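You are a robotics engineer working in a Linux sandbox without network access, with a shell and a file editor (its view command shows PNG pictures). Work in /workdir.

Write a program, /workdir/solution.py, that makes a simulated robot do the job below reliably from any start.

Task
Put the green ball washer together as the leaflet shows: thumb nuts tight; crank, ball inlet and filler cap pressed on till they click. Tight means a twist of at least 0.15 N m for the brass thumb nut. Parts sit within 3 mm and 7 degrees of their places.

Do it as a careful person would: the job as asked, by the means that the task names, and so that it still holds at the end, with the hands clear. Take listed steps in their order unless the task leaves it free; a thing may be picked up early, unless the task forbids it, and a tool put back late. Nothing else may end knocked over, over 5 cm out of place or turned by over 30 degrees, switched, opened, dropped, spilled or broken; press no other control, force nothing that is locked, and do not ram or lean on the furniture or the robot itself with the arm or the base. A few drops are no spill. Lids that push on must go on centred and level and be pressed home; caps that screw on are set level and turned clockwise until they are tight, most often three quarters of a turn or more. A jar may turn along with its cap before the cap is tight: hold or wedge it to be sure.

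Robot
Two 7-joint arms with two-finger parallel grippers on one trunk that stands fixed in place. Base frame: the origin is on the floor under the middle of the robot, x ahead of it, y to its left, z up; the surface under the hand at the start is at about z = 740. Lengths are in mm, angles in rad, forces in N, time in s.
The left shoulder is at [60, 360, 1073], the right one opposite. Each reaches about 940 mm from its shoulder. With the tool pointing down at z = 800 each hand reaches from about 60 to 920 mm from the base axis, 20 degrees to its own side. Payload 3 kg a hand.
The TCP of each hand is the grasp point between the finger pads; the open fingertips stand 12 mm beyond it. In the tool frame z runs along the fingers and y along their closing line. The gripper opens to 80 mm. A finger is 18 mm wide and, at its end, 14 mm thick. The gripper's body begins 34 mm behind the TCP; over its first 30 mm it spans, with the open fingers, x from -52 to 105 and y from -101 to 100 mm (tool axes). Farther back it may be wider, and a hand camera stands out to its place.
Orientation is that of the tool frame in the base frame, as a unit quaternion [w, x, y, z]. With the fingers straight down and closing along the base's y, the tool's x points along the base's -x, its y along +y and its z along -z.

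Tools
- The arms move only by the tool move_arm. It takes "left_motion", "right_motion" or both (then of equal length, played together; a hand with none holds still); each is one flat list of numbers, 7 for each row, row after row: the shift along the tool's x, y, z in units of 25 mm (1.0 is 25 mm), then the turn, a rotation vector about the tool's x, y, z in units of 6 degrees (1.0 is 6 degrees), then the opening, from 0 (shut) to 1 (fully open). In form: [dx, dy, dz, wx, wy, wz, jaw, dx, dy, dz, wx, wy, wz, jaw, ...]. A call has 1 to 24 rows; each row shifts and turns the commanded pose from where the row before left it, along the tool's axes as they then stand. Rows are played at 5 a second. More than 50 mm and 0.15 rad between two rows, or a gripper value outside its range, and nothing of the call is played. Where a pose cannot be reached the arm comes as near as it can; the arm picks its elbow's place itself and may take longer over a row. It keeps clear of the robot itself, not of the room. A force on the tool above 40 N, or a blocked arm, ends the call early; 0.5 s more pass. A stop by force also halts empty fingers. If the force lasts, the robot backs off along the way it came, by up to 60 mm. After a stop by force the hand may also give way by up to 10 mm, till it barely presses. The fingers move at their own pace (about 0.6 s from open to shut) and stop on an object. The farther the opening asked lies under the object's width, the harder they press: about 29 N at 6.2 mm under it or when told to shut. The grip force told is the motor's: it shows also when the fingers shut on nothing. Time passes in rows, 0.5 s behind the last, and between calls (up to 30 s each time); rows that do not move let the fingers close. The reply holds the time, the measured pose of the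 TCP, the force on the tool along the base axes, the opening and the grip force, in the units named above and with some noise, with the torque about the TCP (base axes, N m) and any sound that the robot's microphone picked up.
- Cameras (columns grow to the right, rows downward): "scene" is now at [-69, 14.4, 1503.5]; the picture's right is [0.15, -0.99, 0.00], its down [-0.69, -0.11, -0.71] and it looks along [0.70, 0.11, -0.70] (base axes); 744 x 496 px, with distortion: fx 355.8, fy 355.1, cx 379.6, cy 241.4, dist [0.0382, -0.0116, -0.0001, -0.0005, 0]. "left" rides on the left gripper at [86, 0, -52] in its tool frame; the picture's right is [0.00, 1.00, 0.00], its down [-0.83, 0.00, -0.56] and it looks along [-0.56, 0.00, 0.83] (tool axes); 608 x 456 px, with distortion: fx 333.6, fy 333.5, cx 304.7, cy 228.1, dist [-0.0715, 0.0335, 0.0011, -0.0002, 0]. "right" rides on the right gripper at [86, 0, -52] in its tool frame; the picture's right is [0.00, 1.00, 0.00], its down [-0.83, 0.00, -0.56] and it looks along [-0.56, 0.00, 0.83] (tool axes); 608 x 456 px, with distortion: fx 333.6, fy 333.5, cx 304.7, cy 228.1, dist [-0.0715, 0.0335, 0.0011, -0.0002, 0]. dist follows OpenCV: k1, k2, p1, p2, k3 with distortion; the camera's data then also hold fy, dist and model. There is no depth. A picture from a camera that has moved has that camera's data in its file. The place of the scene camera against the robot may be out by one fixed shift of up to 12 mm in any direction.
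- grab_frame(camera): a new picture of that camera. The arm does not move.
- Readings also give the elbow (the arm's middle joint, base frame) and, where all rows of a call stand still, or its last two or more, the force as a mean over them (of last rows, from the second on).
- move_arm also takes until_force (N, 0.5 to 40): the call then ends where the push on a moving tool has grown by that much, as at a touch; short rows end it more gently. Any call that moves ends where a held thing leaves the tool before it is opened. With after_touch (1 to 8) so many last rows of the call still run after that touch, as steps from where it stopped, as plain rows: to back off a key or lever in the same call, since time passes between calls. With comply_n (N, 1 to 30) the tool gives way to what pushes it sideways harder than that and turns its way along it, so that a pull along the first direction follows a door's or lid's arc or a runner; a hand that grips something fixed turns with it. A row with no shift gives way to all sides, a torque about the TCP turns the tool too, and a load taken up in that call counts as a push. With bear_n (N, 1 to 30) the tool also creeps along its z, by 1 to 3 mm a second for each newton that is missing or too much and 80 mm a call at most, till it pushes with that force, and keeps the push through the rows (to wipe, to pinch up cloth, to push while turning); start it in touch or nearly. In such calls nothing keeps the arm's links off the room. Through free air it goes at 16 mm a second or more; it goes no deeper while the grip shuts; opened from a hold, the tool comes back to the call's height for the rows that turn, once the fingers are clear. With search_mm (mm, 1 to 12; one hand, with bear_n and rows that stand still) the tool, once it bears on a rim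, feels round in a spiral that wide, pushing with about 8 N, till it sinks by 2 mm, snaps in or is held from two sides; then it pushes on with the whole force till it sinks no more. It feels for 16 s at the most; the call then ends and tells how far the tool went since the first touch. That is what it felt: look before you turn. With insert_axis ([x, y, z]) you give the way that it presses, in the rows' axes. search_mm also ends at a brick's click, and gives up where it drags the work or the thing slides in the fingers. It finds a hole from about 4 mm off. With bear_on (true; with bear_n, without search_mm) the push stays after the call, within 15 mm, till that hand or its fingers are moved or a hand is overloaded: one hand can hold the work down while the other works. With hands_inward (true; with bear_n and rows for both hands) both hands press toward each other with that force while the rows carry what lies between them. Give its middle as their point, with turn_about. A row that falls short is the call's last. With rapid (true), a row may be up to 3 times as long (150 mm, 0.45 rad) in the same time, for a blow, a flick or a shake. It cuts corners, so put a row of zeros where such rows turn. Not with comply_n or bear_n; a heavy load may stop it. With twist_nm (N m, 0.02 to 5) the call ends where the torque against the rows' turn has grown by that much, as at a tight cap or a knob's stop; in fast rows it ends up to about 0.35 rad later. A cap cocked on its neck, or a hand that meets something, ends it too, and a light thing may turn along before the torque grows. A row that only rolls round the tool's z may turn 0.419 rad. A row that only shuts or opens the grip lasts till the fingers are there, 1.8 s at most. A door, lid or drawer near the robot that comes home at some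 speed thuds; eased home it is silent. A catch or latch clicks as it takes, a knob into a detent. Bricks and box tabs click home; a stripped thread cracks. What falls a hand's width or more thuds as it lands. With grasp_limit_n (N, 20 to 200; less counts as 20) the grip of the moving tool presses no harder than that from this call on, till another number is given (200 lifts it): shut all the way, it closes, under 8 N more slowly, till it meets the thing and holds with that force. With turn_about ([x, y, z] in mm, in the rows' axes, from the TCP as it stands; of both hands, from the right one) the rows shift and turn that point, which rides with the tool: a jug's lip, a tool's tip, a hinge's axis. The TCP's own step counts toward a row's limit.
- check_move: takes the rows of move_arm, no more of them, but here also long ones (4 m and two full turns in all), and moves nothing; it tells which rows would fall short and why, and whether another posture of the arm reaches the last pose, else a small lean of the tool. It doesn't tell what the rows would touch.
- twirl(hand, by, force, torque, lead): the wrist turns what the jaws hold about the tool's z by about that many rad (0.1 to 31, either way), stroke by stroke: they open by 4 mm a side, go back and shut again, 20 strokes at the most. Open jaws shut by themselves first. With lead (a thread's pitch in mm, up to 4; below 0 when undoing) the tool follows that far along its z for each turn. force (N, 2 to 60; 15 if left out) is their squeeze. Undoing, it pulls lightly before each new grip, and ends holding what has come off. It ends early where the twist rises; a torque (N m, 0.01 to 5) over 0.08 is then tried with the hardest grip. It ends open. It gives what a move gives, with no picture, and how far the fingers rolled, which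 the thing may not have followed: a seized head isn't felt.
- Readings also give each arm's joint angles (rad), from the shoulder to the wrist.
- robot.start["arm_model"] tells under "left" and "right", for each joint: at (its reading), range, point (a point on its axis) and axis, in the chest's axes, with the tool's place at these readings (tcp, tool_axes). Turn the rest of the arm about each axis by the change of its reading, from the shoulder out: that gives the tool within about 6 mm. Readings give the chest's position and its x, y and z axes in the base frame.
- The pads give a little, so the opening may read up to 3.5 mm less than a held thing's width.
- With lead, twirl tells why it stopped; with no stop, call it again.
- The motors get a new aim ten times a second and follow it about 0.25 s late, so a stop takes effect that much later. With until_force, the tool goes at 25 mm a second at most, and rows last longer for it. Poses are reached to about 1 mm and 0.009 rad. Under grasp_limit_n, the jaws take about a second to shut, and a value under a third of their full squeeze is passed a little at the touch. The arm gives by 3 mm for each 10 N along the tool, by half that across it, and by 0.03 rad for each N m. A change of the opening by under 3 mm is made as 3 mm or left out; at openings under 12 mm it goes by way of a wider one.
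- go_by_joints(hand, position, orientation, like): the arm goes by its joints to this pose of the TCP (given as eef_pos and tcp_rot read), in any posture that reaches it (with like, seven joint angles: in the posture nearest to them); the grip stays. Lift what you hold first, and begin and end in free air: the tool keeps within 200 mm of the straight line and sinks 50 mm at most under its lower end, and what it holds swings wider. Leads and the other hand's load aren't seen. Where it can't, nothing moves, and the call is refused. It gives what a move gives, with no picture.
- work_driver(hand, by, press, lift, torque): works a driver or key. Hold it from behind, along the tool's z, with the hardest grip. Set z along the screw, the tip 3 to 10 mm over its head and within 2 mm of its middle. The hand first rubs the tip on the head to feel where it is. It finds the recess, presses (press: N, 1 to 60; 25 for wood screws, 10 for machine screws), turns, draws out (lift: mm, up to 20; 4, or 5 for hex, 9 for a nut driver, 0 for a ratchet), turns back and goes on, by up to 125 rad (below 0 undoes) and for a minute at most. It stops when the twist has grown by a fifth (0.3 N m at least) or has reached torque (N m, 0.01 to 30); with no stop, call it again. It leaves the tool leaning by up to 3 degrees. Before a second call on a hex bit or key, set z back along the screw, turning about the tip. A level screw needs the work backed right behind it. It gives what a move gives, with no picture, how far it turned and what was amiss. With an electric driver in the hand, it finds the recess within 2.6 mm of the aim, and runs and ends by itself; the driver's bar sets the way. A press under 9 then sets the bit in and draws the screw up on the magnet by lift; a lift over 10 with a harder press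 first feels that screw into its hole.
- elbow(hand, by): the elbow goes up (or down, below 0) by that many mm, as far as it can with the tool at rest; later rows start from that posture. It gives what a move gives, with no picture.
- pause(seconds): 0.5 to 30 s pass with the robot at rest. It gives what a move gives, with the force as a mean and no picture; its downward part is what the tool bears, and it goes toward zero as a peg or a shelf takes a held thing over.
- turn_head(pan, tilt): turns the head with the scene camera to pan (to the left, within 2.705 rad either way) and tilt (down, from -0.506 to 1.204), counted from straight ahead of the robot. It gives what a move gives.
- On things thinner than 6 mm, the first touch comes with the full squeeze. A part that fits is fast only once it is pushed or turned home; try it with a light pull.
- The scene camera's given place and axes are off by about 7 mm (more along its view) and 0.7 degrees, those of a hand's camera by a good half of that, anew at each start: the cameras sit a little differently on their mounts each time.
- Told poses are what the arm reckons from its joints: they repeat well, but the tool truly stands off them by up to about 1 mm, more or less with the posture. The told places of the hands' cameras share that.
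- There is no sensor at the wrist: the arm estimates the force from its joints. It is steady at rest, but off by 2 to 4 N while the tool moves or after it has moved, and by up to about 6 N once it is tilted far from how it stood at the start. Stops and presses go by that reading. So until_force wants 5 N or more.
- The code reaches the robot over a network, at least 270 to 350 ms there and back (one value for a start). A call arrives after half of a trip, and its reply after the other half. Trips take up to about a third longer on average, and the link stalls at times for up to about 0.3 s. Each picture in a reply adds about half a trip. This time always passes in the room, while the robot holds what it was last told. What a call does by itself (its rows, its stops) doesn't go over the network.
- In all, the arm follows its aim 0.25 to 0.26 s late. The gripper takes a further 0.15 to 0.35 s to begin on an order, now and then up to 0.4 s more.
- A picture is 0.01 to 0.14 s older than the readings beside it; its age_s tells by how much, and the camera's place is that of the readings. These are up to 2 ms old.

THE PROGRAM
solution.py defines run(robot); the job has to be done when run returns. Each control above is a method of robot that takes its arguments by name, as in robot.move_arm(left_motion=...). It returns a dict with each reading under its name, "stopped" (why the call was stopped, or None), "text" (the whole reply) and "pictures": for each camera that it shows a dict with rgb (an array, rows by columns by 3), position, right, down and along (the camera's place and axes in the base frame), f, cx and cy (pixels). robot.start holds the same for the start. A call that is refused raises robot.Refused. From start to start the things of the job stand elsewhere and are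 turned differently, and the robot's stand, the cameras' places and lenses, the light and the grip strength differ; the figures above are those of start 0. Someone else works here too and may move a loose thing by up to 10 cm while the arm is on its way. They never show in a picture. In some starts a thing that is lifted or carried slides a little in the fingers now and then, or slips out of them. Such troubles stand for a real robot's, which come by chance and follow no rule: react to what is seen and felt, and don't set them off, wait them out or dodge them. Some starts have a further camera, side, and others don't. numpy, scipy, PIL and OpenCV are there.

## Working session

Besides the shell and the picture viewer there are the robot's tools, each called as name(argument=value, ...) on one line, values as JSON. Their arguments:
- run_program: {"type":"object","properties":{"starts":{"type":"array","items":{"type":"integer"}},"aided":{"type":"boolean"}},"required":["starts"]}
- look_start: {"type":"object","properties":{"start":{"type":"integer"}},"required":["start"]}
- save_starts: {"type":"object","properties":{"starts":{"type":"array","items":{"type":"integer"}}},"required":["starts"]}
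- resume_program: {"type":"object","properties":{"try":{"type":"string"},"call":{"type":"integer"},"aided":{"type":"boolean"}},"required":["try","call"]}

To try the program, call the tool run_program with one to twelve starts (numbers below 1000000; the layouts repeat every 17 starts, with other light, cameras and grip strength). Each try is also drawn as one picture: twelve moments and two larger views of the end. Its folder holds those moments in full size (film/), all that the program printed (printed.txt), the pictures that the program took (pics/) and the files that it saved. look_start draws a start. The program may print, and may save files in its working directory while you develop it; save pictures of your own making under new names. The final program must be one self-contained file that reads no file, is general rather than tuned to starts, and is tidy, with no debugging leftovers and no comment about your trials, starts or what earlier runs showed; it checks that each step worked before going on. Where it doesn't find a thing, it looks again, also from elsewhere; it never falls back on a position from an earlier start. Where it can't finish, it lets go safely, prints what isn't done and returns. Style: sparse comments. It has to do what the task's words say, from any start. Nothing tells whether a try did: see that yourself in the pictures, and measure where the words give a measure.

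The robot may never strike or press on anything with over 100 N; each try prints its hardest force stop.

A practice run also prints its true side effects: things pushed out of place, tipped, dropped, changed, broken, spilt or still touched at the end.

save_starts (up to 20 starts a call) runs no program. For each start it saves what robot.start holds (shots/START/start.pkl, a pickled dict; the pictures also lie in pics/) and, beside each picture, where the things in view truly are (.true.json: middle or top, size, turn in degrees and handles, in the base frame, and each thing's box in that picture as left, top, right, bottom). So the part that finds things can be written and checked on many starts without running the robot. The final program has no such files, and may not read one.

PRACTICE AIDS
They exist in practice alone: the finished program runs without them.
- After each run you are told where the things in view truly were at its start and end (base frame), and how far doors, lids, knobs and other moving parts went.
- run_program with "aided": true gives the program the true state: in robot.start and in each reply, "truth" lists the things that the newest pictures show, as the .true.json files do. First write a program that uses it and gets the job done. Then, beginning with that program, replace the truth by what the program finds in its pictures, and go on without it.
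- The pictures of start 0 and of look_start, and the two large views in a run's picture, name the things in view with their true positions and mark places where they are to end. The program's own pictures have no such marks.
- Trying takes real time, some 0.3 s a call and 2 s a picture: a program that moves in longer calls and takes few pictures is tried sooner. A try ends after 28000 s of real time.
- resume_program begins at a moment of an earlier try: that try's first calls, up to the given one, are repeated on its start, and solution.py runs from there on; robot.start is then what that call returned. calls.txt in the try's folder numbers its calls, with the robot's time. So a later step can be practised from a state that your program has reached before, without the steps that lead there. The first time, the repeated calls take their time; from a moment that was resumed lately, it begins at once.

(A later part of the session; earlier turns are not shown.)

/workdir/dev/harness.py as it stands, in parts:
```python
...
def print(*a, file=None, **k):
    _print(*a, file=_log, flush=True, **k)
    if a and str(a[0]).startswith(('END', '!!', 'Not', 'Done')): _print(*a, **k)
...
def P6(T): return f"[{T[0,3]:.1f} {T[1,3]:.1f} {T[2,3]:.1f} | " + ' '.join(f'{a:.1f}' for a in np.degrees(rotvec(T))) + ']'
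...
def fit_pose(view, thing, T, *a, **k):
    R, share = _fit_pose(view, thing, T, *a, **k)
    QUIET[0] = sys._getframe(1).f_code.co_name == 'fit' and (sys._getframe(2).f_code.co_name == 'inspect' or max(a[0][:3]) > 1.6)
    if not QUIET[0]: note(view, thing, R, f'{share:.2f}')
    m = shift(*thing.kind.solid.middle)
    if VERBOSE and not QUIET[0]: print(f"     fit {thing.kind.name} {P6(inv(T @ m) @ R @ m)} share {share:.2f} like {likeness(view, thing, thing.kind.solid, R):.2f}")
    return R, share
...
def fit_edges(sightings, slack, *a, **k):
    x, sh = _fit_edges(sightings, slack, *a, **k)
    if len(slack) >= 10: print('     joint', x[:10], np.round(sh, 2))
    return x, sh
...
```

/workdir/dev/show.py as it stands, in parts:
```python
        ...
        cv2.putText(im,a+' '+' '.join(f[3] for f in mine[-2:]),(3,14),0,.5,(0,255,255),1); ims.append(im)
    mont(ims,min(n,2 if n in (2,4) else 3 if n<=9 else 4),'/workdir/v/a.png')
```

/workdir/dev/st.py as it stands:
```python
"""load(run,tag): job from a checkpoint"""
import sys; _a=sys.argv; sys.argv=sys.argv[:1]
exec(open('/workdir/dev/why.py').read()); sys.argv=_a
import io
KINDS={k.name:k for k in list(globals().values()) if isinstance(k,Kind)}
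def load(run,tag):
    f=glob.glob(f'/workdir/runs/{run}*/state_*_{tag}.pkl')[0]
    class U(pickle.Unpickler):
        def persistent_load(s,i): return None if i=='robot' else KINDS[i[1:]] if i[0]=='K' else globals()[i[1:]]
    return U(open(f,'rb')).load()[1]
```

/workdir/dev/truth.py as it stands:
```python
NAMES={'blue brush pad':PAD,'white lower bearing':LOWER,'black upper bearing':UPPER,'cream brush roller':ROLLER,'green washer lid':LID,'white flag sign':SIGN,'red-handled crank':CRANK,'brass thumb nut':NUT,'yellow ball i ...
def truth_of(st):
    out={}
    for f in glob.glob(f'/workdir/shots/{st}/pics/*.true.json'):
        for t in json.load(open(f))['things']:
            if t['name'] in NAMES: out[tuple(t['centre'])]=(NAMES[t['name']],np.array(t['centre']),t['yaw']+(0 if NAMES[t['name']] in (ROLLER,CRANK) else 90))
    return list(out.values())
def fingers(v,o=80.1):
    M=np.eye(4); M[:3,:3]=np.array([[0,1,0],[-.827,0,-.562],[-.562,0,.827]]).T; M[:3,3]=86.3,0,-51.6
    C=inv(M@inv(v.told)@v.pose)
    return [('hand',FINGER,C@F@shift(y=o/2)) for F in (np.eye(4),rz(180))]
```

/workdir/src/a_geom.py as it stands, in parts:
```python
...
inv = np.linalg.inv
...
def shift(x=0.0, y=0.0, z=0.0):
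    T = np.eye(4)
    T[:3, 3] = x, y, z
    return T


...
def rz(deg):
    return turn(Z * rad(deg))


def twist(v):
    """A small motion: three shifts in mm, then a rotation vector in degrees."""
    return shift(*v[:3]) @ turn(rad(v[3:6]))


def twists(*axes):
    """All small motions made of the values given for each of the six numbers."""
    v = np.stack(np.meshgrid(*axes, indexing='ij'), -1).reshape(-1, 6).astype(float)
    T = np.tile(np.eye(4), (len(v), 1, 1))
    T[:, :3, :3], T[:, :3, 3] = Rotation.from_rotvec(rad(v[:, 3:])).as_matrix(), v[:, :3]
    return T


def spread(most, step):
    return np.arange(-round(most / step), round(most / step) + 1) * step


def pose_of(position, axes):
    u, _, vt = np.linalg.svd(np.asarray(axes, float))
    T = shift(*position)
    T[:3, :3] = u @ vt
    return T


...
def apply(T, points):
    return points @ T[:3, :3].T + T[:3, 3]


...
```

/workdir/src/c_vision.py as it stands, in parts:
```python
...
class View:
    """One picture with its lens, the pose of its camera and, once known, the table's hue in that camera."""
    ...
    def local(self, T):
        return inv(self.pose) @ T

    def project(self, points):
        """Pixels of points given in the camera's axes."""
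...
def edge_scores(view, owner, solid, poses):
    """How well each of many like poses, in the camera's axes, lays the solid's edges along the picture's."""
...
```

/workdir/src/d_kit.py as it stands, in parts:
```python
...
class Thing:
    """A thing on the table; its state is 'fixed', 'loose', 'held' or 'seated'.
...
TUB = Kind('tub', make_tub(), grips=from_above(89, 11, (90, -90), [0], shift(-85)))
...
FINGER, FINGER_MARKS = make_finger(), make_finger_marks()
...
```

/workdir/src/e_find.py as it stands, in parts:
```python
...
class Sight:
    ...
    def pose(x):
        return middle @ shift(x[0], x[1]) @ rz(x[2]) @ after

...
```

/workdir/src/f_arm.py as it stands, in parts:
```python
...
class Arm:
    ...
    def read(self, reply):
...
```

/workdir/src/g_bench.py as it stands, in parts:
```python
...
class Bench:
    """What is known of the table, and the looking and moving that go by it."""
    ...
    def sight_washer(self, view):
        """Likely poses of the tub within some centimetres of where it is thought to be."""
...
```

```bash
cd /workdir; cat src/d_kit.py src/e_find.py
```

```text
# ---------------------------------------------------------------- the kit

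UPRIGHT = np.eye(4)
HALF_TURN = (UPRIGHT, rz(180))
ROUND = tuple(rz(yaw) for yaw in range(0, 360, 15))

# A way to lie on the table: the part's pose, the colour it is then sought by, and what it rests in.
Stand = namedtuple('Stand', 'pose colour rest')


class Kind:
    """A sort of part: its shape, how it may lie (the usual way first) and how it is held.

    grips are sure enough to fit it with; spare grips only serve to move it or turn it over;
    alike are the turns that make no difference; a two-faced part looks much the same upside down.
    """

    def __init__(self, name, solid, count=0, stands=(), grips=(), spare=(), alike=(UPRIGHT,), two_faced=False):
        self.name, self.solid, self.count, self.two_faced = name, solid, count, two_faced
        self.stands, self.grips, self.spare, self.alike = stands, grips, spare, alike
        self.flip = shift(*solid.middle) @ rx(180) @ shift(*-solid.middle)

    @cached_property
    def skewed(self):
        """For each way to lie, grips from all sides that serve to get it into the open."""
        grips = []
        for stand, _, rest in self.stands:
            corners = apply(stand, self.solid.corners)
            for yaw in self.headings(stand, 7.5) if rest is None else ():
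                low, high = (f(corners @ rz(yaw)[:3, :3], 0) for f in (np.min, np.max))
                at, width = inv(stand) @ rz(yaw) @ shift(*(low + high)[:2] / 2), high[1] - low[1]
                grips += [Grip(grip.pose, width, grip.cost + 12, stand[2, :3])
                          for grip in from_above(high[2] / 2 - 4, width, [0], spread(48, 8), at) if width < 68]
        return grips

    def headings(self, pose, step):
        """The headings in which it looks different when it lies like that."""
        up = pose[2, :3]
        return np.arange(0, 360 / sum(up @ T[:3, :3] @ up > 0.999 for T in self.alike), step)

    def spins(self, pose):
        return len(self.headings(pose, 30)) > 1

    def nearest(self, pose, other):
        """Of the poses that look the same as this one, the one nearest to the other."""
        return min((pose @ T for T in self.alike), key=lambda T: angle(T, other))

    def same_way_up(self, pose, other):
        return pose @ self.flip if self.two_faced and pose[:3, 2] @ other[:3, 2] < -0.3 else pose


class Thing:
    """A thing on the table; its state is 'fixed', 'loose', 'held' or 'seated'.

    range is the least distance it was seen from (more, if only in part), share the part of its edges last found.
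    """

    def __init__(self, kind, pose, state, rest=None):
        self.kind, self.pose, self.state, self.rest = kind, pose, state, rest
        self.range, self.share = np.inf, 0.0

    @property
    def middle(self):
        return apply(self.pose, self.kind.solid.middle)


class Grip:
    """The tool's pose on a part, the width between the fingers, and how much the grip is shunned.

    In a skewed grip the part may turn as the fingers close; it must lie with a certain side up.
    """

    def __init__(self, pose, width, cost=0.0, up=None):
        self.pose, self.width, self.cost, self.up, self.skewed = pose, width, cost, up, up is not None


class Seat:
    """A part's place on the tub.

    entry is how high above it the part first meets the washer, gap and drop how far at least and
    at most it is left to slide by itself, short how far from home it may stop till it is pressed
    or screwed on, press tells whether it must click, asides are the offsets with which to try it
    in turn, turns are the ways round in which it may sit and faults the ways it may sit wrongly.
    """

    def __init__(self, name, kind, pose, entry, gap=0.0, drop=0.0, short=0.0, press=False, way=Z,
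                 asides=(0 * Z,), turns=None, faults=()):
        self.name, self.kind, self.pose, self.way, self.asides = name, kind, pose, way, asides
        self.entry, self.gap, self.drop, self.short, self.press = entry, gap, drop, short, press
        self.usual, self.turns, self.faults = pose, turns or kind.alike, faults
        self.thing = self.arm = None
        self.fast = self.done = False
        self.tries = self.searches = self.dead_ends = 0


def lying(solid, colour, *turns):
    return [Stand(shift(z=-apply(T, solid.corners)[:, 2].min()) @ T, colour, None) for T in (UPRIGHT, *turns)]


def from_above(floor, width, yaws, tilts=spread(30, 10), at=UPRIGHT, cost=0.0):
    """Grips whose fingertips reach down to a height over a place on the part."""
    return [Grip(at @ shift(z=floor + 12 * np.cos(rad(tilt)) + 9.5 * abs(np.sin(rad(tilt)))) @ rz(yaw) @ ry(-tilt) @ DOWN,
                 width, cost + abs(tilt) / 10) for yaw in yaws for tilt in tilts]


def all_round(solid, width, at):
    """Grips that close along the y of a place on the part, from every side, with the fingertips short of its far faces."""
    corners = apply(inv(at), solid.corners)
    low, high = corners.min(0) + 1.2, corners.max(0) - 1.2
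    grips = []
    for side in (quarter + slant for quarter in range(0, 360, 90) for slant in (0, 18, 33, 42, 48, 57, 72)):
        back, across = ry(side)[:3, 2], 9.5 * np.abs(ry(side)[:3, 0])
        tip = np.where(back > 0.5, np.maximum(-8 * back, low + across), -8 * back)
        tip = np.where(back < -0.5, np.minimum(tip, high - across), tip)
        grips += [Grip(at @ shift(*tip + 12 * back) @ ry(side) @ DOWN @ T, width, 6) for T in HALF_TURN]
    return [grip for grip in grips if bare_hand(width + 9).clearance(grip.pose, solid.cloud, -np.inf) > 2.5]


def pad_kind():
    s = make_pad()
    grips = from_above(46, 50, (0, 180), spread(40, 10)) + from_above(47, 4, (90, -90), cost=4)
    return Kind('brush pad', s, 2, lying(s, BLUE, ry(90), ry(-90)), grips, all_round(s, 50, shift(z=42)))


def bearing_kind(name, s, grips):
    middle = shift(*s.middle)
    spare = all_round(s, 13.8, middle) + all_round(s, 33.6, middle @ rz(90))
    return Kind(name, s, 2, lying(s, s.colours[0], rx(90), rx(180), ry(90)), grips, spare, HALF_TURN, True)


def round_kind(name, s, count, width, level, grips, two_faced=False):
    return Kind(name, s, count, lying(s, s.colours[0], ry(90), ry(180)), grips, all_round(s, width, shift(z=level)), ROUND, two_faced)


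def roller_kind():
    s = make_roller()
    return Kind('roller', s, 1, [Stand(shift(z=32), PALE, CRADLE), *lying(s, PALE)],
                [Grip(T @ shift(z=18.5) @ DOWN, 44) for T in HALF_TURN], alike=tuple(ry(spin) for spin in range(0, 360, 10)))


def crank_kind():
    s = make_crank()
    grips = [grip for side in (90, -90) for grip in from_above(-7, 19.4, (90, -90), spread(20, 10), shift(0, -39.5, -42) @ ry(side))]
    spare = [grip for side in (90, -90) for grip in from_above(-7, 20.4, (0, 180), at=shift(0, -10.2, 0) @ ry(side), cost=6)]
    return Kind('crank', s, 1, lying(s, RED, ry(-90), ry(90))[1:], grips, spare)


def lid_kind():
    s = make_lid()
    grips = from_above(8, 70.6, (0, 180), spread(10, 10), shift(6)) + from_above(8, 14, (90, -90), [0], shift(6))
    return Kind('lid', s, 1, lying(s, GREEN), grips)


def sign_kind():
    s = make_sign()
    grips = from_above(50, 60, (0, 180), spread(40, 10)) + from_above(50, 4, (90, -90), cost=4) + all_round(s, 60, shift(z=48))
    return Kind('sign', s, 1, [Stand(shift(z=5), WOOD, STAND), *lying(s, PALE, ry(90), ry(-90))[1:]], grips)


CRADLE = Kind('cradle', make_rest(WOOD, (-33, 33, -41, 41, 0, 5), (15, 23, -41, 41, 5, 11), (-23, -15, -41, 41, 5, 11)))
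STAND = Kind('stand', make_rest(WOOD, (-20, 20, -40, 40, 0, 5), (2.5, 9, -40, 40, 5, 22), (-9, -2.5, -40, 40, 5, 22)))
TUB = Kind('tub', make_tub(), grips=from_above(89, 11, (90, -90), [0], shift(-85)))
LEAFLET = Kind('leaflet', make_leaflet())
PAD, ROLLER, CRANK, LID, SIGN = pad_kind(), roller_kind(), crank_kind(), lid_kind(), sign_kind()
LOWER = bearing_kind('lower bearing', make_bearing(16, PALE, lambda z: 16 - z),
                     from_above(5, 13.8, [0]) + from_above(3, 33.6, [90]) + from_above(8, 33.6, [90], spread(30, 5), cost=5))
UPPER = bearing_kind('upper bearing', make_bearing(31, BLACK, lambda z: z),
                     from_above(15, 13.8, [0], spread(40, 10)) + from_above(17, 33.6, [90]))
NUT = round_kind('thumb nut', make_nut(), 4, 22, 6,
                 from_above(3, 22, [0], [0]) + from_above(3, 22, [0], (-24, -16, -8, 8, 16, 24), cost=16), True)
INLET = round_kind('ball inlet', make_inlet(), 1, 58, 18, from_above(12, 58, [0], spread(20, 10)))
CAP = round_kind('filler cap', make_cap(), 1, 30, 13, from_above(10, 30, [0]))
PARTS = (LID, ROLLER, SIGN, CRANK, INLET, PAD, CAP, NUT, UPPER, LOWER)
FINGER, FINGER_MARKS = make_finger(), make_finger_marks()


def leaflet_order():
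    """The seats in the order of the leaflet's steps."""
    sides = (('right', -1), ('left', 1))
    one_edge_out = [shift(0, 25 * y) @ rz(-yaw * y) @ shift(0, -25 * y) for _, y in sides for yaw in (12, 22)]
    return [
        *(Seat(f'{end} brush pad', PAD, rz(yaw) @ shift(81.3, 0, 38.5), 62, 1, 24, faults=one_edge_out)
          for end, yaw in (('far', 0), ('near', 180))),
        *(Seat(f'{side} lower bearing', LOWER, shift(-0.4, 52.5 * y, 52), 48, 1, 16) for side, y in sides),
        Seat('roller', ROLLER, shift(z=67.4), 38, 1, asides=np.outer((0, 1.3, -1.3, 2.5, -2.5), Y),
             faults=[rz(180), *(shift(0, 2 * y, 4.3) @ rx(4.7 * y) for _, y in sides)]),
        *(Seat(f'{side} upper bearing', UPPER, shift(-0.4, 52.5 * y, 68), 32, 1, 10, asides=np.outer((0.5, 1.4, 2.3), y * Y))
          for side, y in sides),
        Seat('crank', CRANK, shift(0, -68.4, 67.4) @ ry(-90), 14, short=6, press=True, way=-Y, turns=(UPRIGHT, ry(180))),
        Seat('lid', LID, shift(z=99.8), 17),
        *(Seat(f'{end} {side} thumb nut', NUT, shift(75 * x, 63 * y, 104.8), 12, short=8.5)
          for end, x in (('near', -1), ('far', 1)) for side, y in sides[::-x]),
        Seat('filler cap', CAP, shift(55, 0, 97.8), 7, short=4, press=True),
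        Seat('ball inlet', INLET, shift(-47, 0, 97.8), 7, short=4, press=True),
        Seat('sign', SIGN, shift(5.95, 0, 104.8), 20, short=12),
    ]
# ---------------------------------------------------------------- finding things

SUITS = np.eye(SLATE + 1, dtype=np.float32)    # how well a colour of a model goes with each colour class
SUITS[PALE, BLACK], SUITS[SLATE, [BLUE, PALE, BLACK]] = 0.6, (1, 0.7, 0.7)

# A thing as it may be in a picture, how well its colours suit, and the share of its edges found.
Match = namedtuple('Match', 'thing colour share')


def slide_template(view, pieces, masks, box):
    """Slides the picture of (solid, pose) pieces over a box of pixels.

    masks[c] tells how well each pixel suits colour c, masks[TABLE] how well it suits the surround.
    Returns the best score and the shift in pixels that gives it.
    """
    local = [(solid, view.local(T)) for solid, T in pieces]
    uv = np.concatenate([view.project(apply(T, solid.corners)) for solid, T in local])
    scale = view.focal[0] / max(apply(local[-1][1], local[-1][0].middle)[2], 30)
    zoom = min(1.0, 70 / np.ptp(uv, axis=0).max())
    rim = max(2.0, 3 * scale * zoom)
    origin = np.floor(uv.min(0) - (rim + 2) / zoom)
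    width, height = np.ceil((uv.max(0) - origin) * zoom + rim + 3).astype(int)
    drawn = np.zeros((height, width), np.uint8)
    for solid, T in local:
        view.paint(drawn, solid, T, origin=origin, zoom=zoom)
    body = (drawn > 0).astype(np.uint8)
    ring = cv2.dilate(body, disc(rim)) - body
    low, high = np.floor(np.multiply(box, zoom)).astype(int)
    warp = np.c_[np.eye(2) / zoom, origin + low / zoom]
    total = 0
    areas = np.bincount(drawn.ravel())
    shares = np.sqrt(areas) / np.sqrt(areas[1:]).sum()
    for colour in np.flatnonzero(areas):
        shape = ring / max(ring.sum(), 1) if colour == TABLE else (drawn == colour) * shares[colour] / areas[colour]
        crop = cv2.warpAffine(masks[colour], warp, tuple(high - low + (width, height)),
                              flags=cv2.INTER_LINEAR | cv2.WARP_INVERSE_MAP, borderValue=0.4 * (colour != TABLE))
        total = total + cv2.matchTemplate(crop, shape.astype(np.float32), cv2.TM_CCORR)
    _, best, _, at = cv2.minMaxLoc(total)
    return best, (at + low) / zoom


def slide_pose(view, pieces, T, masks, box):
    """The score and the pose of the best match near T, for pieces given relative to T."""
    score, pixels = slide_template(view, [(solid, T @ P) for solid, P in pieces], masks, box)
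    middle = apply(T @ pieces[-1][1], pieces[-1][0].middle)
    return score, shift(*view.on_level(view.pixels(middle) + pixels, middle[2])[0] - middle) @ T


def blobs(mask, least):
    count, _, stats, centres = cv2.connectedComponentsWithStats(mask.astype(np.uint8))
    return [(centres[i], stats[i]) for i in np.argsort(-stats[:, 4]) if i and stats[i, 4] >= least]


class Sight:
    """What a view holds beyond the things that are already accounted for."""

    def __init__(self, view, known):
        self.view = view
        self.drawn = np.zeros(view.size[::-1], np.uint8)
        self.covered = np.zeros_like(self.drawn)
        for owner, solid, T in view.blockers:
            if not isinstance(owner, Thing):
                view.paint(self.covered, solid, T, 1)
        for thing in known:
            self.account(thing)

    def account(self, thing):
        self.view.paint(self.drawn, thing.kind.solid, self.view.local(thing.pose))

    def spare(self, colour):
        """Pixels of a colour that no known thing explains."""
        own = self.drawn > 0 if colour in (PALE, BLACK) else SUITS[self.drawn, colour] > 0
        taken = cv2.dilate(own.astype(np.uint8) | self.covered, disc(2))
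        return (self.view.colours == colour) & (taken == 0)

    def masks(self, solid, key):
        """How well each pixel suits each colour of a solid, and the surround of one that is sought by a key colour."""
        classes = self.view.colours
        unsure = 0.45 * ((self.covered > 0) | (self.drawn > 0) & (classes != TABLE))
        masks = {}
        for colour in {*solid.colours, WOOD, RED}:
            suits = sum(SUITS[colour, seen] * self.spare(seen) for seen in np.flatnonzero(SUITS[colour]))
            masks[colour] = np.maximum(suits, unsure).astype(np.float32)
        spill = self.spare(key)
        if key == PALE:
            spill = cv2.morphologyEx(spill.astype(np.uint8), cv2.MORPH_OPEN, disc(2))
        masks[TABLE] = -spill.astype(np.float32)
        return masks


def settle(view, owner, solid, T, spins):
    """Fits a thing that lies on the table; returns its pose and the share of its edges found."""
    middle = shift(*apply(T, solid.middle))
    before, after = view.local(middle), inv(middle) @ T
    reach = max(4, 0.11 * solid.radius)
    step = max(0.6, 1.2 * before[2, 3] / view.focal[0], reach / 9)
    swing = np.degrees(1.5 * step / solid.radius)
    moves = twists(spread(reach, step), spread(reach, step), 0, 0, 0, spread(max(7, 3 * swing) * spins, swing))
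    middle = middle @ moves[edge_scores(view, owner, solid, before @ moves @ after).argmax()]

    def pose(x):
        return middle @ shift(x[0], x[1]) @ rz(x[2]) @ after

    slack = (4, 4, 8 if spins else 0.01)
    x, (share,) = fit_edges([(view, owner, solid, lambda x: view.local(pose(x)))], slack, (3, 2, 2))
    return pose(x), share


def in_sight(view, owner, solid, T):
    """The share of a solid's near side that the view shows."""
    local = view.local(T)
    return view.shows(apply(local, solid.seen_skin(inv(local)[:3, 3], 120)[:, :3]), owner).mean()


def likeness(view, owner, solid, T):
    """The share of a solid's visible skin that has its colour in the picture."""
    skin = solid.seen_skin(inv(T)[:3, 3])
    points = apply(T, skin[:, :3])
    keep = view.shows(points, owner)
    u, v = np.round(view.project(points[keep])).astype(int).T
    seen, own = view.colours[v, u], skin[keep, 6].astype(int)
    mirrored = (own == PALE) * np.select([seen == TABLE, seen == GREEN], [0.5, 0], 1)
    return np.maximum(SUITS[own, seen] > 0, mirrored).sum() / (keep.sum() + 2)


def spot(sight, kind, stand, level, allowed):
    """Matches for a part that lies in a certain way at a certain height, among what a sight leaves unexplained."""
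    view, solid, masks = sight.view, kind.solid, None
    scale = view.focal[0] / (view.pose[2, 3] - view.level)
    seeds = cv2.morphologyEx(sight.spare(stand.colour).astype(np.uint8), cv2.MORPH_OPEN, disc(max(1, 1.4 * scale)))
    middle = apply(stand.pose, solid.middle)
    pieces = ([(stand.rest.solid, np.eye(4))] if stand.rest else []) + [(solid, stand.pose)]
    for centre, (left, top, width, height, area) in blobs(seeds, 25):
        at = view.on_level(centre, level + middle[2])[0]
        extent = 2 * solid.radius * view.focal[0] / np.linalg.norm(at - view.pose[:3, 3])
        if not allowed(at, 40) or not 0.02 < area / extent ** 2 < 4:
            continue
        masks = masks or sight.masks(solid, stand.colour)
        reach = np.array([width, height]) / 2 + extent * (0.4 if kind in (CRANK, SIGN) else 0.15)
        tries = [slide_pose(view, pieces, shift(*at[:2], level) @ rz(yaw) @ shift(*-middle[:2]), masks, (-reach, reach))
                 for yaw in kind.headings(stand.pose, 15)]
        tries.sort(key=lambda t: -t[0])
        for score, T in tries[:4]:
            if score > max(0.3, tries[0][0] - 0.12):
                T = slide_pose(view, pieces, T, masks, ((-6, -6), (6, 6)))[1]
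                T, share = settle(view, None, solid, T @ stand.pose, kind.spins(stand.pose))
                base = T @ inv(stand.pose)
                if allowed(apply(T, solid.middle), 0):
                    thing = Thing(kind, T, 'loose', stand.rest and Thing(stand.rest, base, 'fixed'))
                    yield Match(thing, slide_pose(view, pieces, base, masks, ((0, 0), (0, 0)))[0], share)


def face_flag(view, thing):
    """Turns the sign's pose round if the red flag shows on its blank side, or fails to show on its face."""
    eye = inv(view.local(thing.pose))[:3, 3]
    facing = thing.pose if eye[0] < 0 else thing.pose @ rz(180)
    points = apply(view.local(facing), np.array([(-2.1, y, z) for y in (0, -3, -6) for z in (52, 54, 56)]))
    if abs(unit(eye - 54 * Z)[0]) > 0.3 and view.shows(points, thing).all():
        u, v = np.round(view.project(points)).astype(int).T
        thing.pose = facing if np.mean(view.colours[v, u] == RED) > 0.3 else facing @ rz(180)


def face_groove(view, thing, pose):
    """A bearing's pose, turned over if the edges of its groove clearly show on the other side."""
    support, total = [], 1
    for T in (view.local(pose), view.local(pose @ thing.kind.flip)):
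        points, found, normals, clear, weight = match_edges(view, thing, thing.kind.solid, T, 2)
        miss = ((view.project(apply(T, points)) - found) * normals).sum(1)
        support.append(weight @ (2 * np.minimum(1, 2 * clear) * (np.abs(miss) < 1) - 1))
        total = max(total, weight.sum())
    print('     groove', round((support[0] - support[1]) / total, 2))  #dbg
    return pose @ thing.kind.flip if support[1] - support[0] > 0.055 * total else pose


def tub_masks(view):
    masks = {c: (view.colours == c).astype(np.float32) for c in (GREEN, YELLOW)}
    masks[PALE], masks[TABLE] = np.full_like(masks[GREEN], 0.5), -masks[GREEN]
    return masks


def find_tub(view):
    """The tub in a view from afar, told from the lid by its yellow label."""
    masks, pieces, found = tub_masks(view), [(TUB.solid, np.eye(4))], []
    for centre, _ in blobs(view.colours == YELLOW, 40)[:6]:
        label = view.on_level(centre, view.level + 60)[0]
        if within_reach(label):
            reach = 25 * view.focal / np.linalg.norm(label - view.pose[:3, 3])
            found += [slide_pose(view, pieces, shift(*label[:2], view.level) @ rz(yaw) @ shift(90), masks, (-reach, reach))
                      for yaw in spread(48, 4)]
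    score, T = max(found, key=lambda f: f[0], default=(0, None))
    return T if score > 0.55 else None


def find_leaflet(view, tub):
    """The leaflet behind the tub, by its outline and its twelve figures."""
    light = np.log(view.tone[..., 0] + 8)
    ink = np.minimum(blur(cv2.morphologyEx(light, cv2.MORPH_CLOSE, disc(9)) - light, 1.5), 0.5)
    figures, gaps = (apply(ry(25), np.array([(0, y, z) for y in columns for z in (43, 129, 216)]))
                     for columns in ((-147, -48, 50, 149), (-198, -97, 1, 99, 198)))
    found = []
    for yaw in spread(20, 2):
        poses = tub.pose @ shift(200) @ twists(spread(90, 4), spread(300, 5), 0, 0, 0, yaw)
        dark, blank = (view.sample(ink, view.pixels(points @ poses[0, :3, :3].T + poses[:, None, :3, 3])).mean(1)
                       for points in (figures, gaps))
        score = edge_scores(view, None, LEAFLET.solid, view.local(poses)) + 2 * (dark - blank)
        found.append((score.max(), poses[score.argmax()]))
    return max(found, key=lambda f: f[0])[1]


def within_reach(point, margin=0):
    return 400 - margin < point[0] < 980 + margin and -620 - margin < point[1] < 720 + margin
```

```bash
cd /workdir; cat src/f_arm.py; cat dev/why.py | head -30; cat dev/tru.py
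```

```text
# ---------------------------------------------------------------- arms

WRIST_BALL = 52.0


class Trouble(Exception):
    """A step did not work out."""


class Stuck(Exception):
    """The job cannot go on."""


class Chain:
    """The joints of one arm."""

    def __init__(self, model, chest, side):
        self.side = side
        self.rest, self.limits = np.array(model['at']), np.array(model['range'])
        self.limits[3, 0] = 0.48
        self.points = apply(chest, np.array(model['point']))
        self.axes = unit(np.array(model['axis']) @ chest[:3, :3].T)
        self.tool = chest @ pose_of(model['tcp'], np.transpose(model['tool_axes']))

    def frames(self, q):
        turns = Rotation.from_rotvec(((q - self.rest)[..., None] * self.axes).reshape(-1, 3)).as_matrix().reshape(-1, 7, 3, 3)
        R, t, points, axes = np.tile(np.eye(3), (len(q), 1, 1)), np.zeros((len(q), 3)), [], []
        for i in range(7):
            points.append(R @ self.points[i] + t)
            axes.append(R @ self.axes[i])
            R = R @ turns[:, i]
            t = points[-1] - R @ self.points[i]
        return R @ self.tool[:3, :3], R @ self.tool[:3, 3] + t, np.stack(points, 1), np.stack(axes, 1)

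    def pose(self, q):
        R, t, _, _ = self.frames(q[None])
        return pose_of(t[0], R[0])

    def clearance(self, q, cloud):
        """The least gap, in some postures, between a cloud and the balls that enclose the wrist and the near forearm."""
        R, tool, points, axes = self.frames(np.reshape(q, (-1, 7)))
        along, knuckle, forearm, inner = R[..., 2], points[:, 5], self.side * axes[:, 4], -self.side * axes[:, 5]
        spine = [tool - 247 * along, tool - 157 * along, tool - 207 * along, knuckle - 8 * inner, knuckle + 85 * inner,
                 knuckle + 170 * forearm + 20 * inner, knuckle + 260 * forearm]
        centres = np.concatenate([np.linspace(a, b, 5) for a, b in zip(spine, spine[1:])]).reshape(-1, 3)
        high = cloud[cloud[:, 2] > centres[:, 2].min() - WRIST_BALL - 30]
        return cdist(high, centres).min(initial=np.inf) - WRIST_BALL

    def solve(self, goals):
        """Joint angles, elbow up, for each tool pose, and a cost that is infinite where it is out of reach."""
        goals = np.reshape(goals, (-1, 4, 4))
        q = np.tile([0, 0.4, 0, 1.5, 0, 1.2, 0.0], (len(goals), 1))
        away = goals[:, :3, 3] - self.points[0]
        q[:, 0] = np.arctan2(away[:, 1], away[:, 0]) * self.axes[0, 2]
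        R, _, _, axes = self.frames(q)
        q[:, 6] = np.arctan2((np.cross(R[..., 0], goals[:, :3, 0]) * axes[:, 6]).sum(1), (R[..., 0] * goals[:, :3, 0]).sum(1))
        free = [0, 1, 3, 4, 5, 6]
        for _ in range(22):
            R, p, points, axes = self.frames(q)
            miss = np.c_[(goals[:, :3, 3] - p) / 300, Rotation.from_matrix(goals[:, :3, :3] @ R.transpose(0, 2, 1)).as_rotvec()]
            J = np.concatenate([np.cross(axes, p[:, None] - points) / 300, axes], 2)[:, free]
            step = np.linalg.solve(J @ J.transpose(0, 2, 1) + 1e-3 * np.eye(6), J @ miss[..., None])[..., 0]
            q[:, free] += step / np.maximum(1, np.abs(step).max(1, keepdims=True) / 0.4)
            q[:, :6] = np.clip(q[:, :6], *self.limits[:6].T)
        q[:, 6] = (q[:, 6] - self.limits[6].mean() + np.pi) % (2 * np.pi) + self.limits[6].mean() - np.pi
        room = np.minimum(q - self.limits[:, 0], self.limits[:, 1] - q).min(1)
        cost = 40 * np.maximum(0, 0.5 - room) + 2 * np.abs(q[:, 4]) + 0.8 * np.abs(q[:, 6])
        return q, np.where((np.linalg.norm(miss, axis=1) < 0.003) & (room > 0.12), cost, np.inf)

    def turnings(self, start, goal):
        """Ways to turn the hand from one pose to another: straight, as the joints would, or by way of pointing down."""
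        def halfway(poses):
            return self.pose(self.solve(poses)[0].mean(0))

        plumb = [placed(rz(heading(T @ DOWN)) @ DOWN, T[:3, 3]) for T in (start, goal)]
        return [[start, goal], [start, halfway([start, goal]), goal], [start, plumb[0], halfway(plumb), plumb[1], goal]]


def waypoints(track, heights, turns):
    """Poses along a track over the table, going from one height to another and evenly through some orientations."""
    marks = np.cumsum(np.r_[0, np.linalg.norm(np.diff(track, axis=0), axis=1) + 1e-6])
    marks, poses = marks / marks[-1], []
    for part in np.union1d(marks, np.linspace(0, 1, len(turns))):
        k = min(int(part * (len(turns) - 1)), len(turns) - 2)
        place = [*(np.interp(part, marks, values) for values in track.T), np.interp(part, (0, 1), heights)]
        poses.append(placed(between(turns[k], turns[k + 1], part * (len(turns) - 1) - k), place))
    return poses


def line(start, goal, speed, turn_rate=38.0):
    """Poses along a straight move, one for each fifth of a second."""
    count = max(1, int(np.ceil(5 * max(distance(start, goal) / speed, angle(start, goal) / turn_rate))))
    steps = np.r_[0.35, 0.7, np.ones(count - 2), 0.7, 0.35] if speed > 40 and count > 1 else np.ones(count)
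    return [between(start, goal, part) for part in np.cumsum(steps) / steps.sum()]


class Arm:
    """One arm: what it reads, where its camera sits and what it holds."""

    def __init__(self, robot, name):
        self.robot, self.name = robot, name
        start = robot.start
        self.side = 1 if name == 'left' else -1
        chest = pose_of(start['chest position'], np.transpose(start['chest axes']))
        self.chain = Chain(start['arm_model'][name], chest, self.side)
        self.read(start)
        self.aim, self.jaw = self.pose, 80.0
        self.mount, self.camera_error = inv(self.pose) @ View(start['pictures'][name]).told, np.eye(4)
        self.bias, self.hue = np.zeros(3), None
        self.held = self.grip = self.width = self.least = self.origin = self.first_look = None
        self.parked = self.clicked = False

    def read(self, reply):
        w, *xyz = reply[self.name + '_tcp_rot']
        self.pose = pose_of(reply[self.name + '_eef_pos'], Rotation.from_quat([*xyz, w]).as_matrix())
        self.force = np.array(reply[self.name + '_wrist_force'])
        self.moment = np.array(reply[self.name + '_moment'])  #dbg
        self.opening = reply[self.name + '_opening']
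        self.joints = np.array(reply[self.name + '_joint angles'])
        if re.search('heard:.*(snap|click)', reply['text']):
            self.clicked = True
        return reply

    def lost_grip(self):
        return self.opening < self.least

    @property
    def hand(self):
        return Hand(max(self.jaw, self.opening), self.held and (self.held.kind.solid, self.grip))

    def play(self, poses, touching=False, **how):
        """Runs through poses, one a row, from the pose last aimed at. Returns why it stopped early, or None."""
        for first in range(0, len(poses), 24):
            path = [self.aim, *poses[first:first + 24]]
            steps = [inv(a) @ b for a, b in zip(path, path[1:])]
            rows = [float(v) for step in steps for v in (*step[:3, 3] / 25, *rotvec(step) / rad(6), self.jaw / 80)]
            try:
                stopped = self.read(self.robot.move_arm(**{self.name + '_motion': rows}, **how))['stopped']
            except self.robot.Refused as refusal:
                raise Trouble(f'a move was refused: {refusal}') from None
            if stopped:
                fine = [between(a, b, part) for a, b in zip(path, path[1:]) for part in np.linspace(0, 1, 12)]
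                near = min(fine, key=lambda T: distance(T, self.pose) + angle(T, self.pose))
                self.aim = near if 'until_force' in how and distance(near, self.pose) < 3 else self.pose
            elif not touching and (distance(path[-1], self.pose) > 6 or angle(path[-1], self.pose) > 5):
                self.aim, stopped = self.pose, 'fell short'
            else:
                self.aim = between(path[-1], self.pose, 0 if touching else 0.4)
            if self.held and ('left the tool' in str(stopped) or self.lost_grip()):
                self.opening = 0.0
                raise Trouble(f'the {self.held.kind.name} slipped out of the fingers')
            if stopped:
                return stopped
        return None

    def move(self, goal, speed=120.0, **how):
        return self.play(line(self.aim, goal, speed), **how)

    def feel(self, goal, force=12.0, speed=25.0):
        """Moves slowly till a touch; returns how far from the goal it ended."""
        self.move(goal, speed, touching=True, until_force=force)
        return distance(self.pose, goal)

    def search(self, way, width):
        """Feels round on a rim for the hole."""
        self.play([self.aim] * 3, True, bear_n=6, search_mm=width, insert_axis=[float(v) for v in way @ self.aim[:3, :3]])
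        self.aim = self.pose

    def rise(self, height):
        clear = shift(z=min(height, 20)) @ self.aim
        self.play(line(self.aim, clear, 30) + line(clear, shift(z=height) @ self.aim, 80))

    def wrist_passes(self, cloud, depth):
        """Whether the wrist stays clear when the hand sinks that far, if need be with the elbow raised."""
        if self.chain.clearance(self.joints, cloud + depth * Z) < 8:
            self.read(self.robot.elbow(hand=self.name, by=200))
        return self.chain.clearance(self.joints, cloud + depth * Z) > 3

    def swing(self, goal):
        """Goes to a pose by the joints, into the usual posture; tells whether a way was found."""
        x, y, z, w = Rotation.from_matrix(goal[:3, :3]).as_quat().tolist()
        try:
            self.read(self.robot.go_by_joints(hand=self.name, position=goal[:3, 3].tolist(), orientation=[w, x, y, z],
                                              like=self.chain.solve(goal)[0][0].tolist()))
        except self.robot.Refused:
            return False
        self.aim = self.pose
        return True

    def set_jaw(self, opening):
        if opening != self.jaw:
            self.jaw = float(np.clip(opening, 0, 80))
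            self.play([self.aim], touching=True)

    def line_up(self, goal, way):
        """Comes to a goal from one side till the reading is in line with it, since the arm sticks in tiny moves."""
        aim = goal
        for _ in range(4):
            back = shift(*5 * way) @ aim
            self.play(line(self.aim, back, 25) + line(back, aim, 25), touching=True)
            miss = np.cross(way, np.cross((goal - self.pose)[:3, 3], way))
            if np.linalg.norm(miss) < 0.35:
                break
            aim = shift(*0.7 * miss) @ aim
import sys; sys.argv=sys.argv[:1]
exec(open('/workdir/dev/tp.py').read())
def why(thing,grips,top=12):
    k=thing.kind; cloud=b.cloud(thing); print(k.name,P6(thing.pose)); res=[]
    tools=[(g,thing.pose@T@g.pose) for g in grips for T in k.alike]; tools=[(g,T) for g,T in tools if T[2,2]<-.5 and abs(T[2,1])<.3]
    for arm in b.arms:
        q,c=arm.chain.solve([T for g,T in tools]); c2=arm.chain.solve([shift(z=90)@T for g,T in tools])[1]
        for (g,T),qq,c,c2 in zip(tools,q,c,c2):
            if np.isfinite(c):
                h=bare_hand(round(g.width+12)); gaps={t.kind.name:round(float(h.clearance(T,apply(t.pose,t.kind.solid.cloud),0,12)),1) for t in b.standing() if t is not thing}
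                res.append((min(gaps.values()),arm.name,round(c,1),round(c2,1),g.width,P6(T@DOWN),{a:v for a,v in gaps.items() if v<12},'table',round(apply(T,h.corners)[:,2].min()-740,1),'wrist',round(min(99,arm.chain.clearance(qq,cloud)))))
    for r in sorted(res,key=lambda r:-r[0])[:top]: print('  ',*r)
    print(len(res),'reachable')
import json,glob,numpy as np
def truth(n):
    f=glob.glob(f'/workdir/shots/{n%17}/pics/*scene*.true.json')[0]
    return json.load(open(f))['things']
```

```bash
cd /workdir; cat dev/tp.py | head -20; cat > dev/cal2.py <<'E'
"""offline calibration replay; RUN prefix args"""
import sys,re,json,glob; ARGS=sys.argv[1:]
exec(open('/workdir/dev/st.py').read())
def calviews(d):
    L=open(d+'/log.txt').read().split('\n'); pics,_=pickle.load(open(d+'/fits.pkl','rb'))
    files=[f[:-4] for f in sorted(glob.glob(d+'/pics/*.png'),key=lambda f:int(f.split('/')[-1].split('_')[0])) if not f.split('/')[-1].startswith('000')]
    files=dict(zip(pics[::-1],files[::-1])); cur=[]; last=None; nj=0
    for l in L:
        m=re.match(r'  #(\d+) pic (left|right)',l)
        if m: last=(int(m[1]),m[2])
        if l.startswith('     fit tub') and last not in cur: cur.append(last)
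        if l.startswith('     joint'):
            nj+=1
            if nj%2==0:
                x=np.array(l.split('[')[1].split(']')[0].split(),float)
                yield cur[0][1],[files[n] for n,_ in cur],x; cur=[]
def loadview(f):
    p=json.load(open(f+'.json')); p['rgb']=cv2.imread(f+'.png')[...,::-1].copy(); return View(p)
E
python3 - <<'E'
import pickle
s=pickle.load(open('/workdir/shots/0/start.pkl','rb'))
print(s.keys()); p=s['pictures']['right']; print({k:v for k,v in p.items() if k!='rgb'}); print(s['right_eef_pos'])
E
sed -n '/^def\|^class/p' dev/tp.py; grep -h "^CAL" runs/038*/log.txt | cut -c1-120
```

```text
"""offline planning test on the true layouts"""
exec(open('/workdir/dev/lib.py').read()); exec(open('/workdir/dev/truth.py').read())
def P6(T): return f"[{T[0,3]:.0f} {T[1,3]:.0f} {T[2,3]:.0f}|" + ' '.join(f'{a:.0f}' for a in np.degrees(rotvec(T))) + ']'
class R: pass
L=pickle.load(open('/workdir/dev/leaflets.pkl','rb'))
def world(st):
    r=R(); r.start=pickle.load(open(f'/workdir/shots/{st}/start.pkl','rb'))
    j=Job(r); b=j.bench
    b.tub=Thing(TUB,shift(720-float(os.environ.get('PULL',0)),150 if st in (7,9,12,14) else 50,740),'fixed'); b.leaflet=Thing(LEAFLET,L[st],'fixed'); b.things=[b.tub,b.leaflet]
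    for k,p,yaw in truth_of(st):
        if any(t.kind is k and np.linalg.norm(t.middle[:2]-p[:2])<5 for t in b.things): continue
        stand,_,rest=k.stands[0]; base=shift(p[0],p[1],740)@rz(yaw)@shift(*-apply(stand,k.solid.middle)[:2])
        b.things.append(Thing(k,base@stand,'loose',rest and Thing(rest,base,'fixed')))
        b.ground+=[p[:2]+12*np.array(w) for w in ((1,0),(-1,0),(0,1),(0,-1))]
    return j
def carry_out(b,seat,out):
    for n in range(6):
        if not b.loose(seat.kind): out.append(seat.name+' unseen'); return
        p=plan_for(b,seat)
        if p is None:
dict_keys(['stopped', 'text', 't', 'left_eef_pos', 'left_tcp_rot', 'left_wrist_force', 'left_moment', 'left_opening', 'left_finger_force', 'left_joint angles', 'left_elbow', 'right_eef_pos', 'right_tcp_rot', 'right_wrist_force', 'right_moment', 'right_opening', 'right_finger_force', 'right_joint angles', 'right_elbow', 'chest position', 'chest axes', 'head pan, tilt', 'pictures', 'arm_model'])
{'position': array([ 542.2, -160.9, 1083.9]), 'right': array([-1.e-04,  1.e+00,  0.e+00]), 'down': array([ 0.8277, -0.    ,  0.5613]), 'along': array([ 5.613e-01,  1.000e-04, -8.277e-01]), 'f': 333.6, 'cx': 304.7, 'cy': 228.1, 'fy': 333.5, 'dist': array([-0.0715,  0.0335,  0.0011, -0.0002,  0.    ]), 'model': 'radial', 'age_s': 0.036}
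[628.4, -160.8, 1032.2]
def P6(T): return f"[{T[0,3]:.0f} {T[1,3]:.0f} {T[2,3]:.0f}|" + ' '.join(f'{a:.0f}' for a in np.degrees(rotvec(T))) + ']'
class R: pass
def world(st):
def carry_out(b,seat,out):
CAL right [-1.0 -2.8 0.7 | 0.2 -0.2 0.1] [0.27 0.26 0.  ] tub [720.8 49.5 740.4 | 0.0 0.0 0.1] leaflet [925.8 -83.7 740.
CAL left [-3.6 -0.4 -10.2 | 0.1 0.2 -0.2] [ 0.69 -0.26 -0.01] tub [720.1 49.7 740.4 | 0.0 0.0 0.1] leaflet [925.1 -83.6 
CAL right [-2.1 -1.2 4.2 | 0.2 0.3 -0.3] [ 0.12 -0.31 -0.02] tub [719.6 50.2 740.5 | 0.0 0.0 0.2] leaflet [917.6 135.2 7
CAL left [0.2 -1.2 -10.9 | 0.4 0.1 0.0] [-0.9   0.2   0.01] tub [719.5 50.3 740.8 | 0.0 0.0 -0.0] leaflet [918.8 143.4 7
CAL right [1.4 -0.0 -2.0 | -0.2 -0.1 0.1] [ 0.22  0.01 -0.03] tub [719.8 49.8 740.5 | 0.0 0.0 -0.1] leaflet [920.2 -26.9
CAL left [-0.5 -1.6 -0.3 | -0.1 0.0 -0.1] [-0.79 -0.59  0.01] tub [720.8 49.6 739.8 | 0.0 0.0 -0.2] leaflet [919.6 -27.2
CAL right [1.0 -3.6 -1.4 | -0.0 -0.2 0.2] [-0.08  0.4   0.06] tub [720.4 49.9 741.0 | 0.0 0.0 0.1] leaflet [934.7 20.3 7
CAL left [1.5 1.3 -1.1 | 0.4 0.2 0.0] [ 0.87  0.74 -0.05] tub [719.8 50.6 740.6 | 0.0 0.0 0.1] leaflet [935.1 18.6 740.6
CAL right [-0.3 0.4 -5.2 | -0.0 -0.2 -0.3] [ 0.19 -0.23 -0.01] tub [719.6 50.8 741.0 | 0.0 0.0 0.1] leaflet [950.9 -51.5
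CAL left [-4.8 -2.4 -5.2 | -0.1 0.4 -0.2] [-0.96 -0.38  0.09] tub [719.9 50.0 740.6 | 0.0 0.0 0.2] leaflet [952.7 -52.1 
CAL right [-2.5 1.2 2.9 | 0.2 -0.3 0.1] [0.15 0.49 0.1 ] tub [720.1 49.7 740.1 | 0.0 0.0 0.1] leaflet [961.3 -69.3 740.1
CAL left [-1.5 -3.4 -0.3 | -0.5 0.2 0.0] [ 1.07 -0.51 -0.21] tub [719.7 49.6 740.6 | 0.0 0.0 0.1] leaflet [959.4 -69.4 7
CAL right [0.7 -4.7 3.8 | 0.0 0.3 0.2] [-0.03  0.28 -0.04] tub [719.7 150.1 740.1 | 0.0 0.0 0.2] leaflet [929.6 2.4 740.
CAL left [2.8 3.9 1.8 | 0.5 0.1 -0.1] [0.93 0.05 0.04] tub [719.2 149.9 739.7 | 0.0 0.0 0.0] leaflet [926.2 1.6 739.7 | 
CAL right [-1.4 2.4 -0.6 | -0.1 0.1 -0.1] [0.05 0.09 0.14] tub [720.2 50.0 740.7 | 0.0 0.0 0.0] leaflet [879.7 -50.0 740
CAL left [-0.5 -3.7 -8.0 | 0.1 -0.2 0.1] [0.67 0.41 0.06] tub [721.0 50.5 741.4 | 0.0 0.0 0.1] leaflet [880.5 -49.5 741.
CAL right [3.2 1.7 -7.2 | 0.3 -0.0 0.2] [ 0.43  0.19 -0.03] tub [720.2 150.5 740.9 | 0.0 0.0 -0.1] leaflet [937.9 252.0 
CAL left [-1.3 -1.8 9.2 | -0.4 0.3 -0.3] [-0.49 -0.67  0.04] tub [720.2 150.0 740.8 | 0.0 0.0 0.1] leaflet [936.5 251.5 
CAL right [1.3 -0.0 -7.5 | 0.1 0.4 -0.0] [-0.02 -0.05  0.04] tub [719.7 50.3 740.5 | 0.0 0.0 0.0] leaflet [940.3 -72.4 7
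CAL left [0.0 1.4 -1.7 | 0.5 -0.4 -0.3] [-0.15  0.71 -0.04] tub [720.1 50.0 740.7 | 0.0 0.0 0.0] leaflet [940.7 -72.7 74
CAL right [1.5 1.5 8.0 | -0.0 0.4 -0.2] [ 0.52 -0.3  -0.02] tub [720.4 49.8 740.5 | 0.0 0.0 0.2] leaflet [916.8 0.8 740.
CAL left [3.9 -2.0 -0.4 | 0.3 0.2 -0.0] [-0.65 -0.82 -0.13] tub [720.3 49.8 740.8 | 0.0 0.0 -0.1] leaflet [915.2 0.6 740
```

```bash
cd /workdir; export OMP_NUM_THREADS=1 OPENBLAS_NUM_THREADS=1; cat >> dev/cal2.py <<'E'
NOM=shift(86,0,-52)@pose_of([0,0,0],np.transpose([[0,1,0],[-0.8277,0,-0.5613],[-0.5613,0,0.8277]]))
def setup(files,x,y0):
    views=[loadview(f) for f in files]
    tool=inv(NOM@twist(x))
    for v in views: v.blockers=[('arm',FINGER,tool@rz(s)@shift(y=40)) for s in (0,180)]
    return views
def tubpose(x,y0): return shift(720,y0,740)@shift(*x[6:9])@rz(x[9])
E
cat > /tmp/t1.py <<'E'
exec(open('/workdir/dev/cal2.py').read())
ims=[]
for name,files,x in list(calviews('/workdir/runs/038_start208'))[:1]:
    views=setup(files,x,50)
    for v in views:
        th=Thing(TUB,shift(720,50,740),'fixed')
        b=Bench.__new__(Bench); b.tub=th; b.things=[th]
        bl=list(v.blockers)
        T,share=max((fit_pose(v,th,v.local(p),(4,4,4,1,1,2),(5,3,2,2)) for p in b.sight_washer(v)),key=lambda f:f[1])
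        print(P6(v.pose@T),share,P6(T))
    v=views[0]; v.blockers=[]
    errors=twists(spread(12,1.2),spread(12,1.2),spread(20,1),0,0,0)
    sc=edge_scores(v,None,FINGER_MARKS,inv(NOM@errors)); print(P6(errors[sc.argmax()]),sc.max())
    E=errors[sc.argmax()]
    xx,sh=fit_edges([(v,None,FINGER_MARKS,lambda x:inv(NOM@twist(x))) for v in views],(4,4,4,.5,.5,.5),(3,2,2),np.r_[E[:3,3],0,0,0]); print(xx,sh)
    im=cv2.resize(v.rgb[...,::-1],None,fx=3,fy=3,interpolation=cv2.INTER_CUBIC)
    for X_,c in ((x,(0,0,255)),(xx,(0,255,0))):
        for p in v.project(apply(inv(NOM@twist(X_)),FINGER_MARKS.edges[:,:3])): cv2.circle(im,tuple(np.round((p+.5)*3*16).astype(int)),14,c,-1,cv2.LINE_AA,4)
    cv2.imwrite('/workdir/v/a.png',im[900:1300,200:1600])
E
python3 /tmp/t1.py
```

```text
[723 47 737|-0 -0 -0] 0.8361184038824341 [5 -33 370|-111 -111 -29]
[717 47 737|-0 0 -0] 0.8179570864568816 [-1 -22 282|-154 -28 -6]
[722 55 738|0 0 -0] 0.7712640795181452 [0 -25 290|-8 173 44]
[718 53 736|0 0 -0] 0.8482611421143724 [2 -10 307|-112 133 10]
[724 46 738|-0 -0 -0] 0.7741826337473561 [1 -37 273|-101 -102 -41]
[2 0 -4|0 0 0] 0.6944071840555636
[ 2.66 -0.56 -4.36 -0.03  0.1  -0.13] [np.float64(0.9748296003132653), np.float64(0.8353615501813164), np.float64(0.8353615501813164), np.float64(0.8353615501813164), np.float64(0.8353615501813164)]
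```

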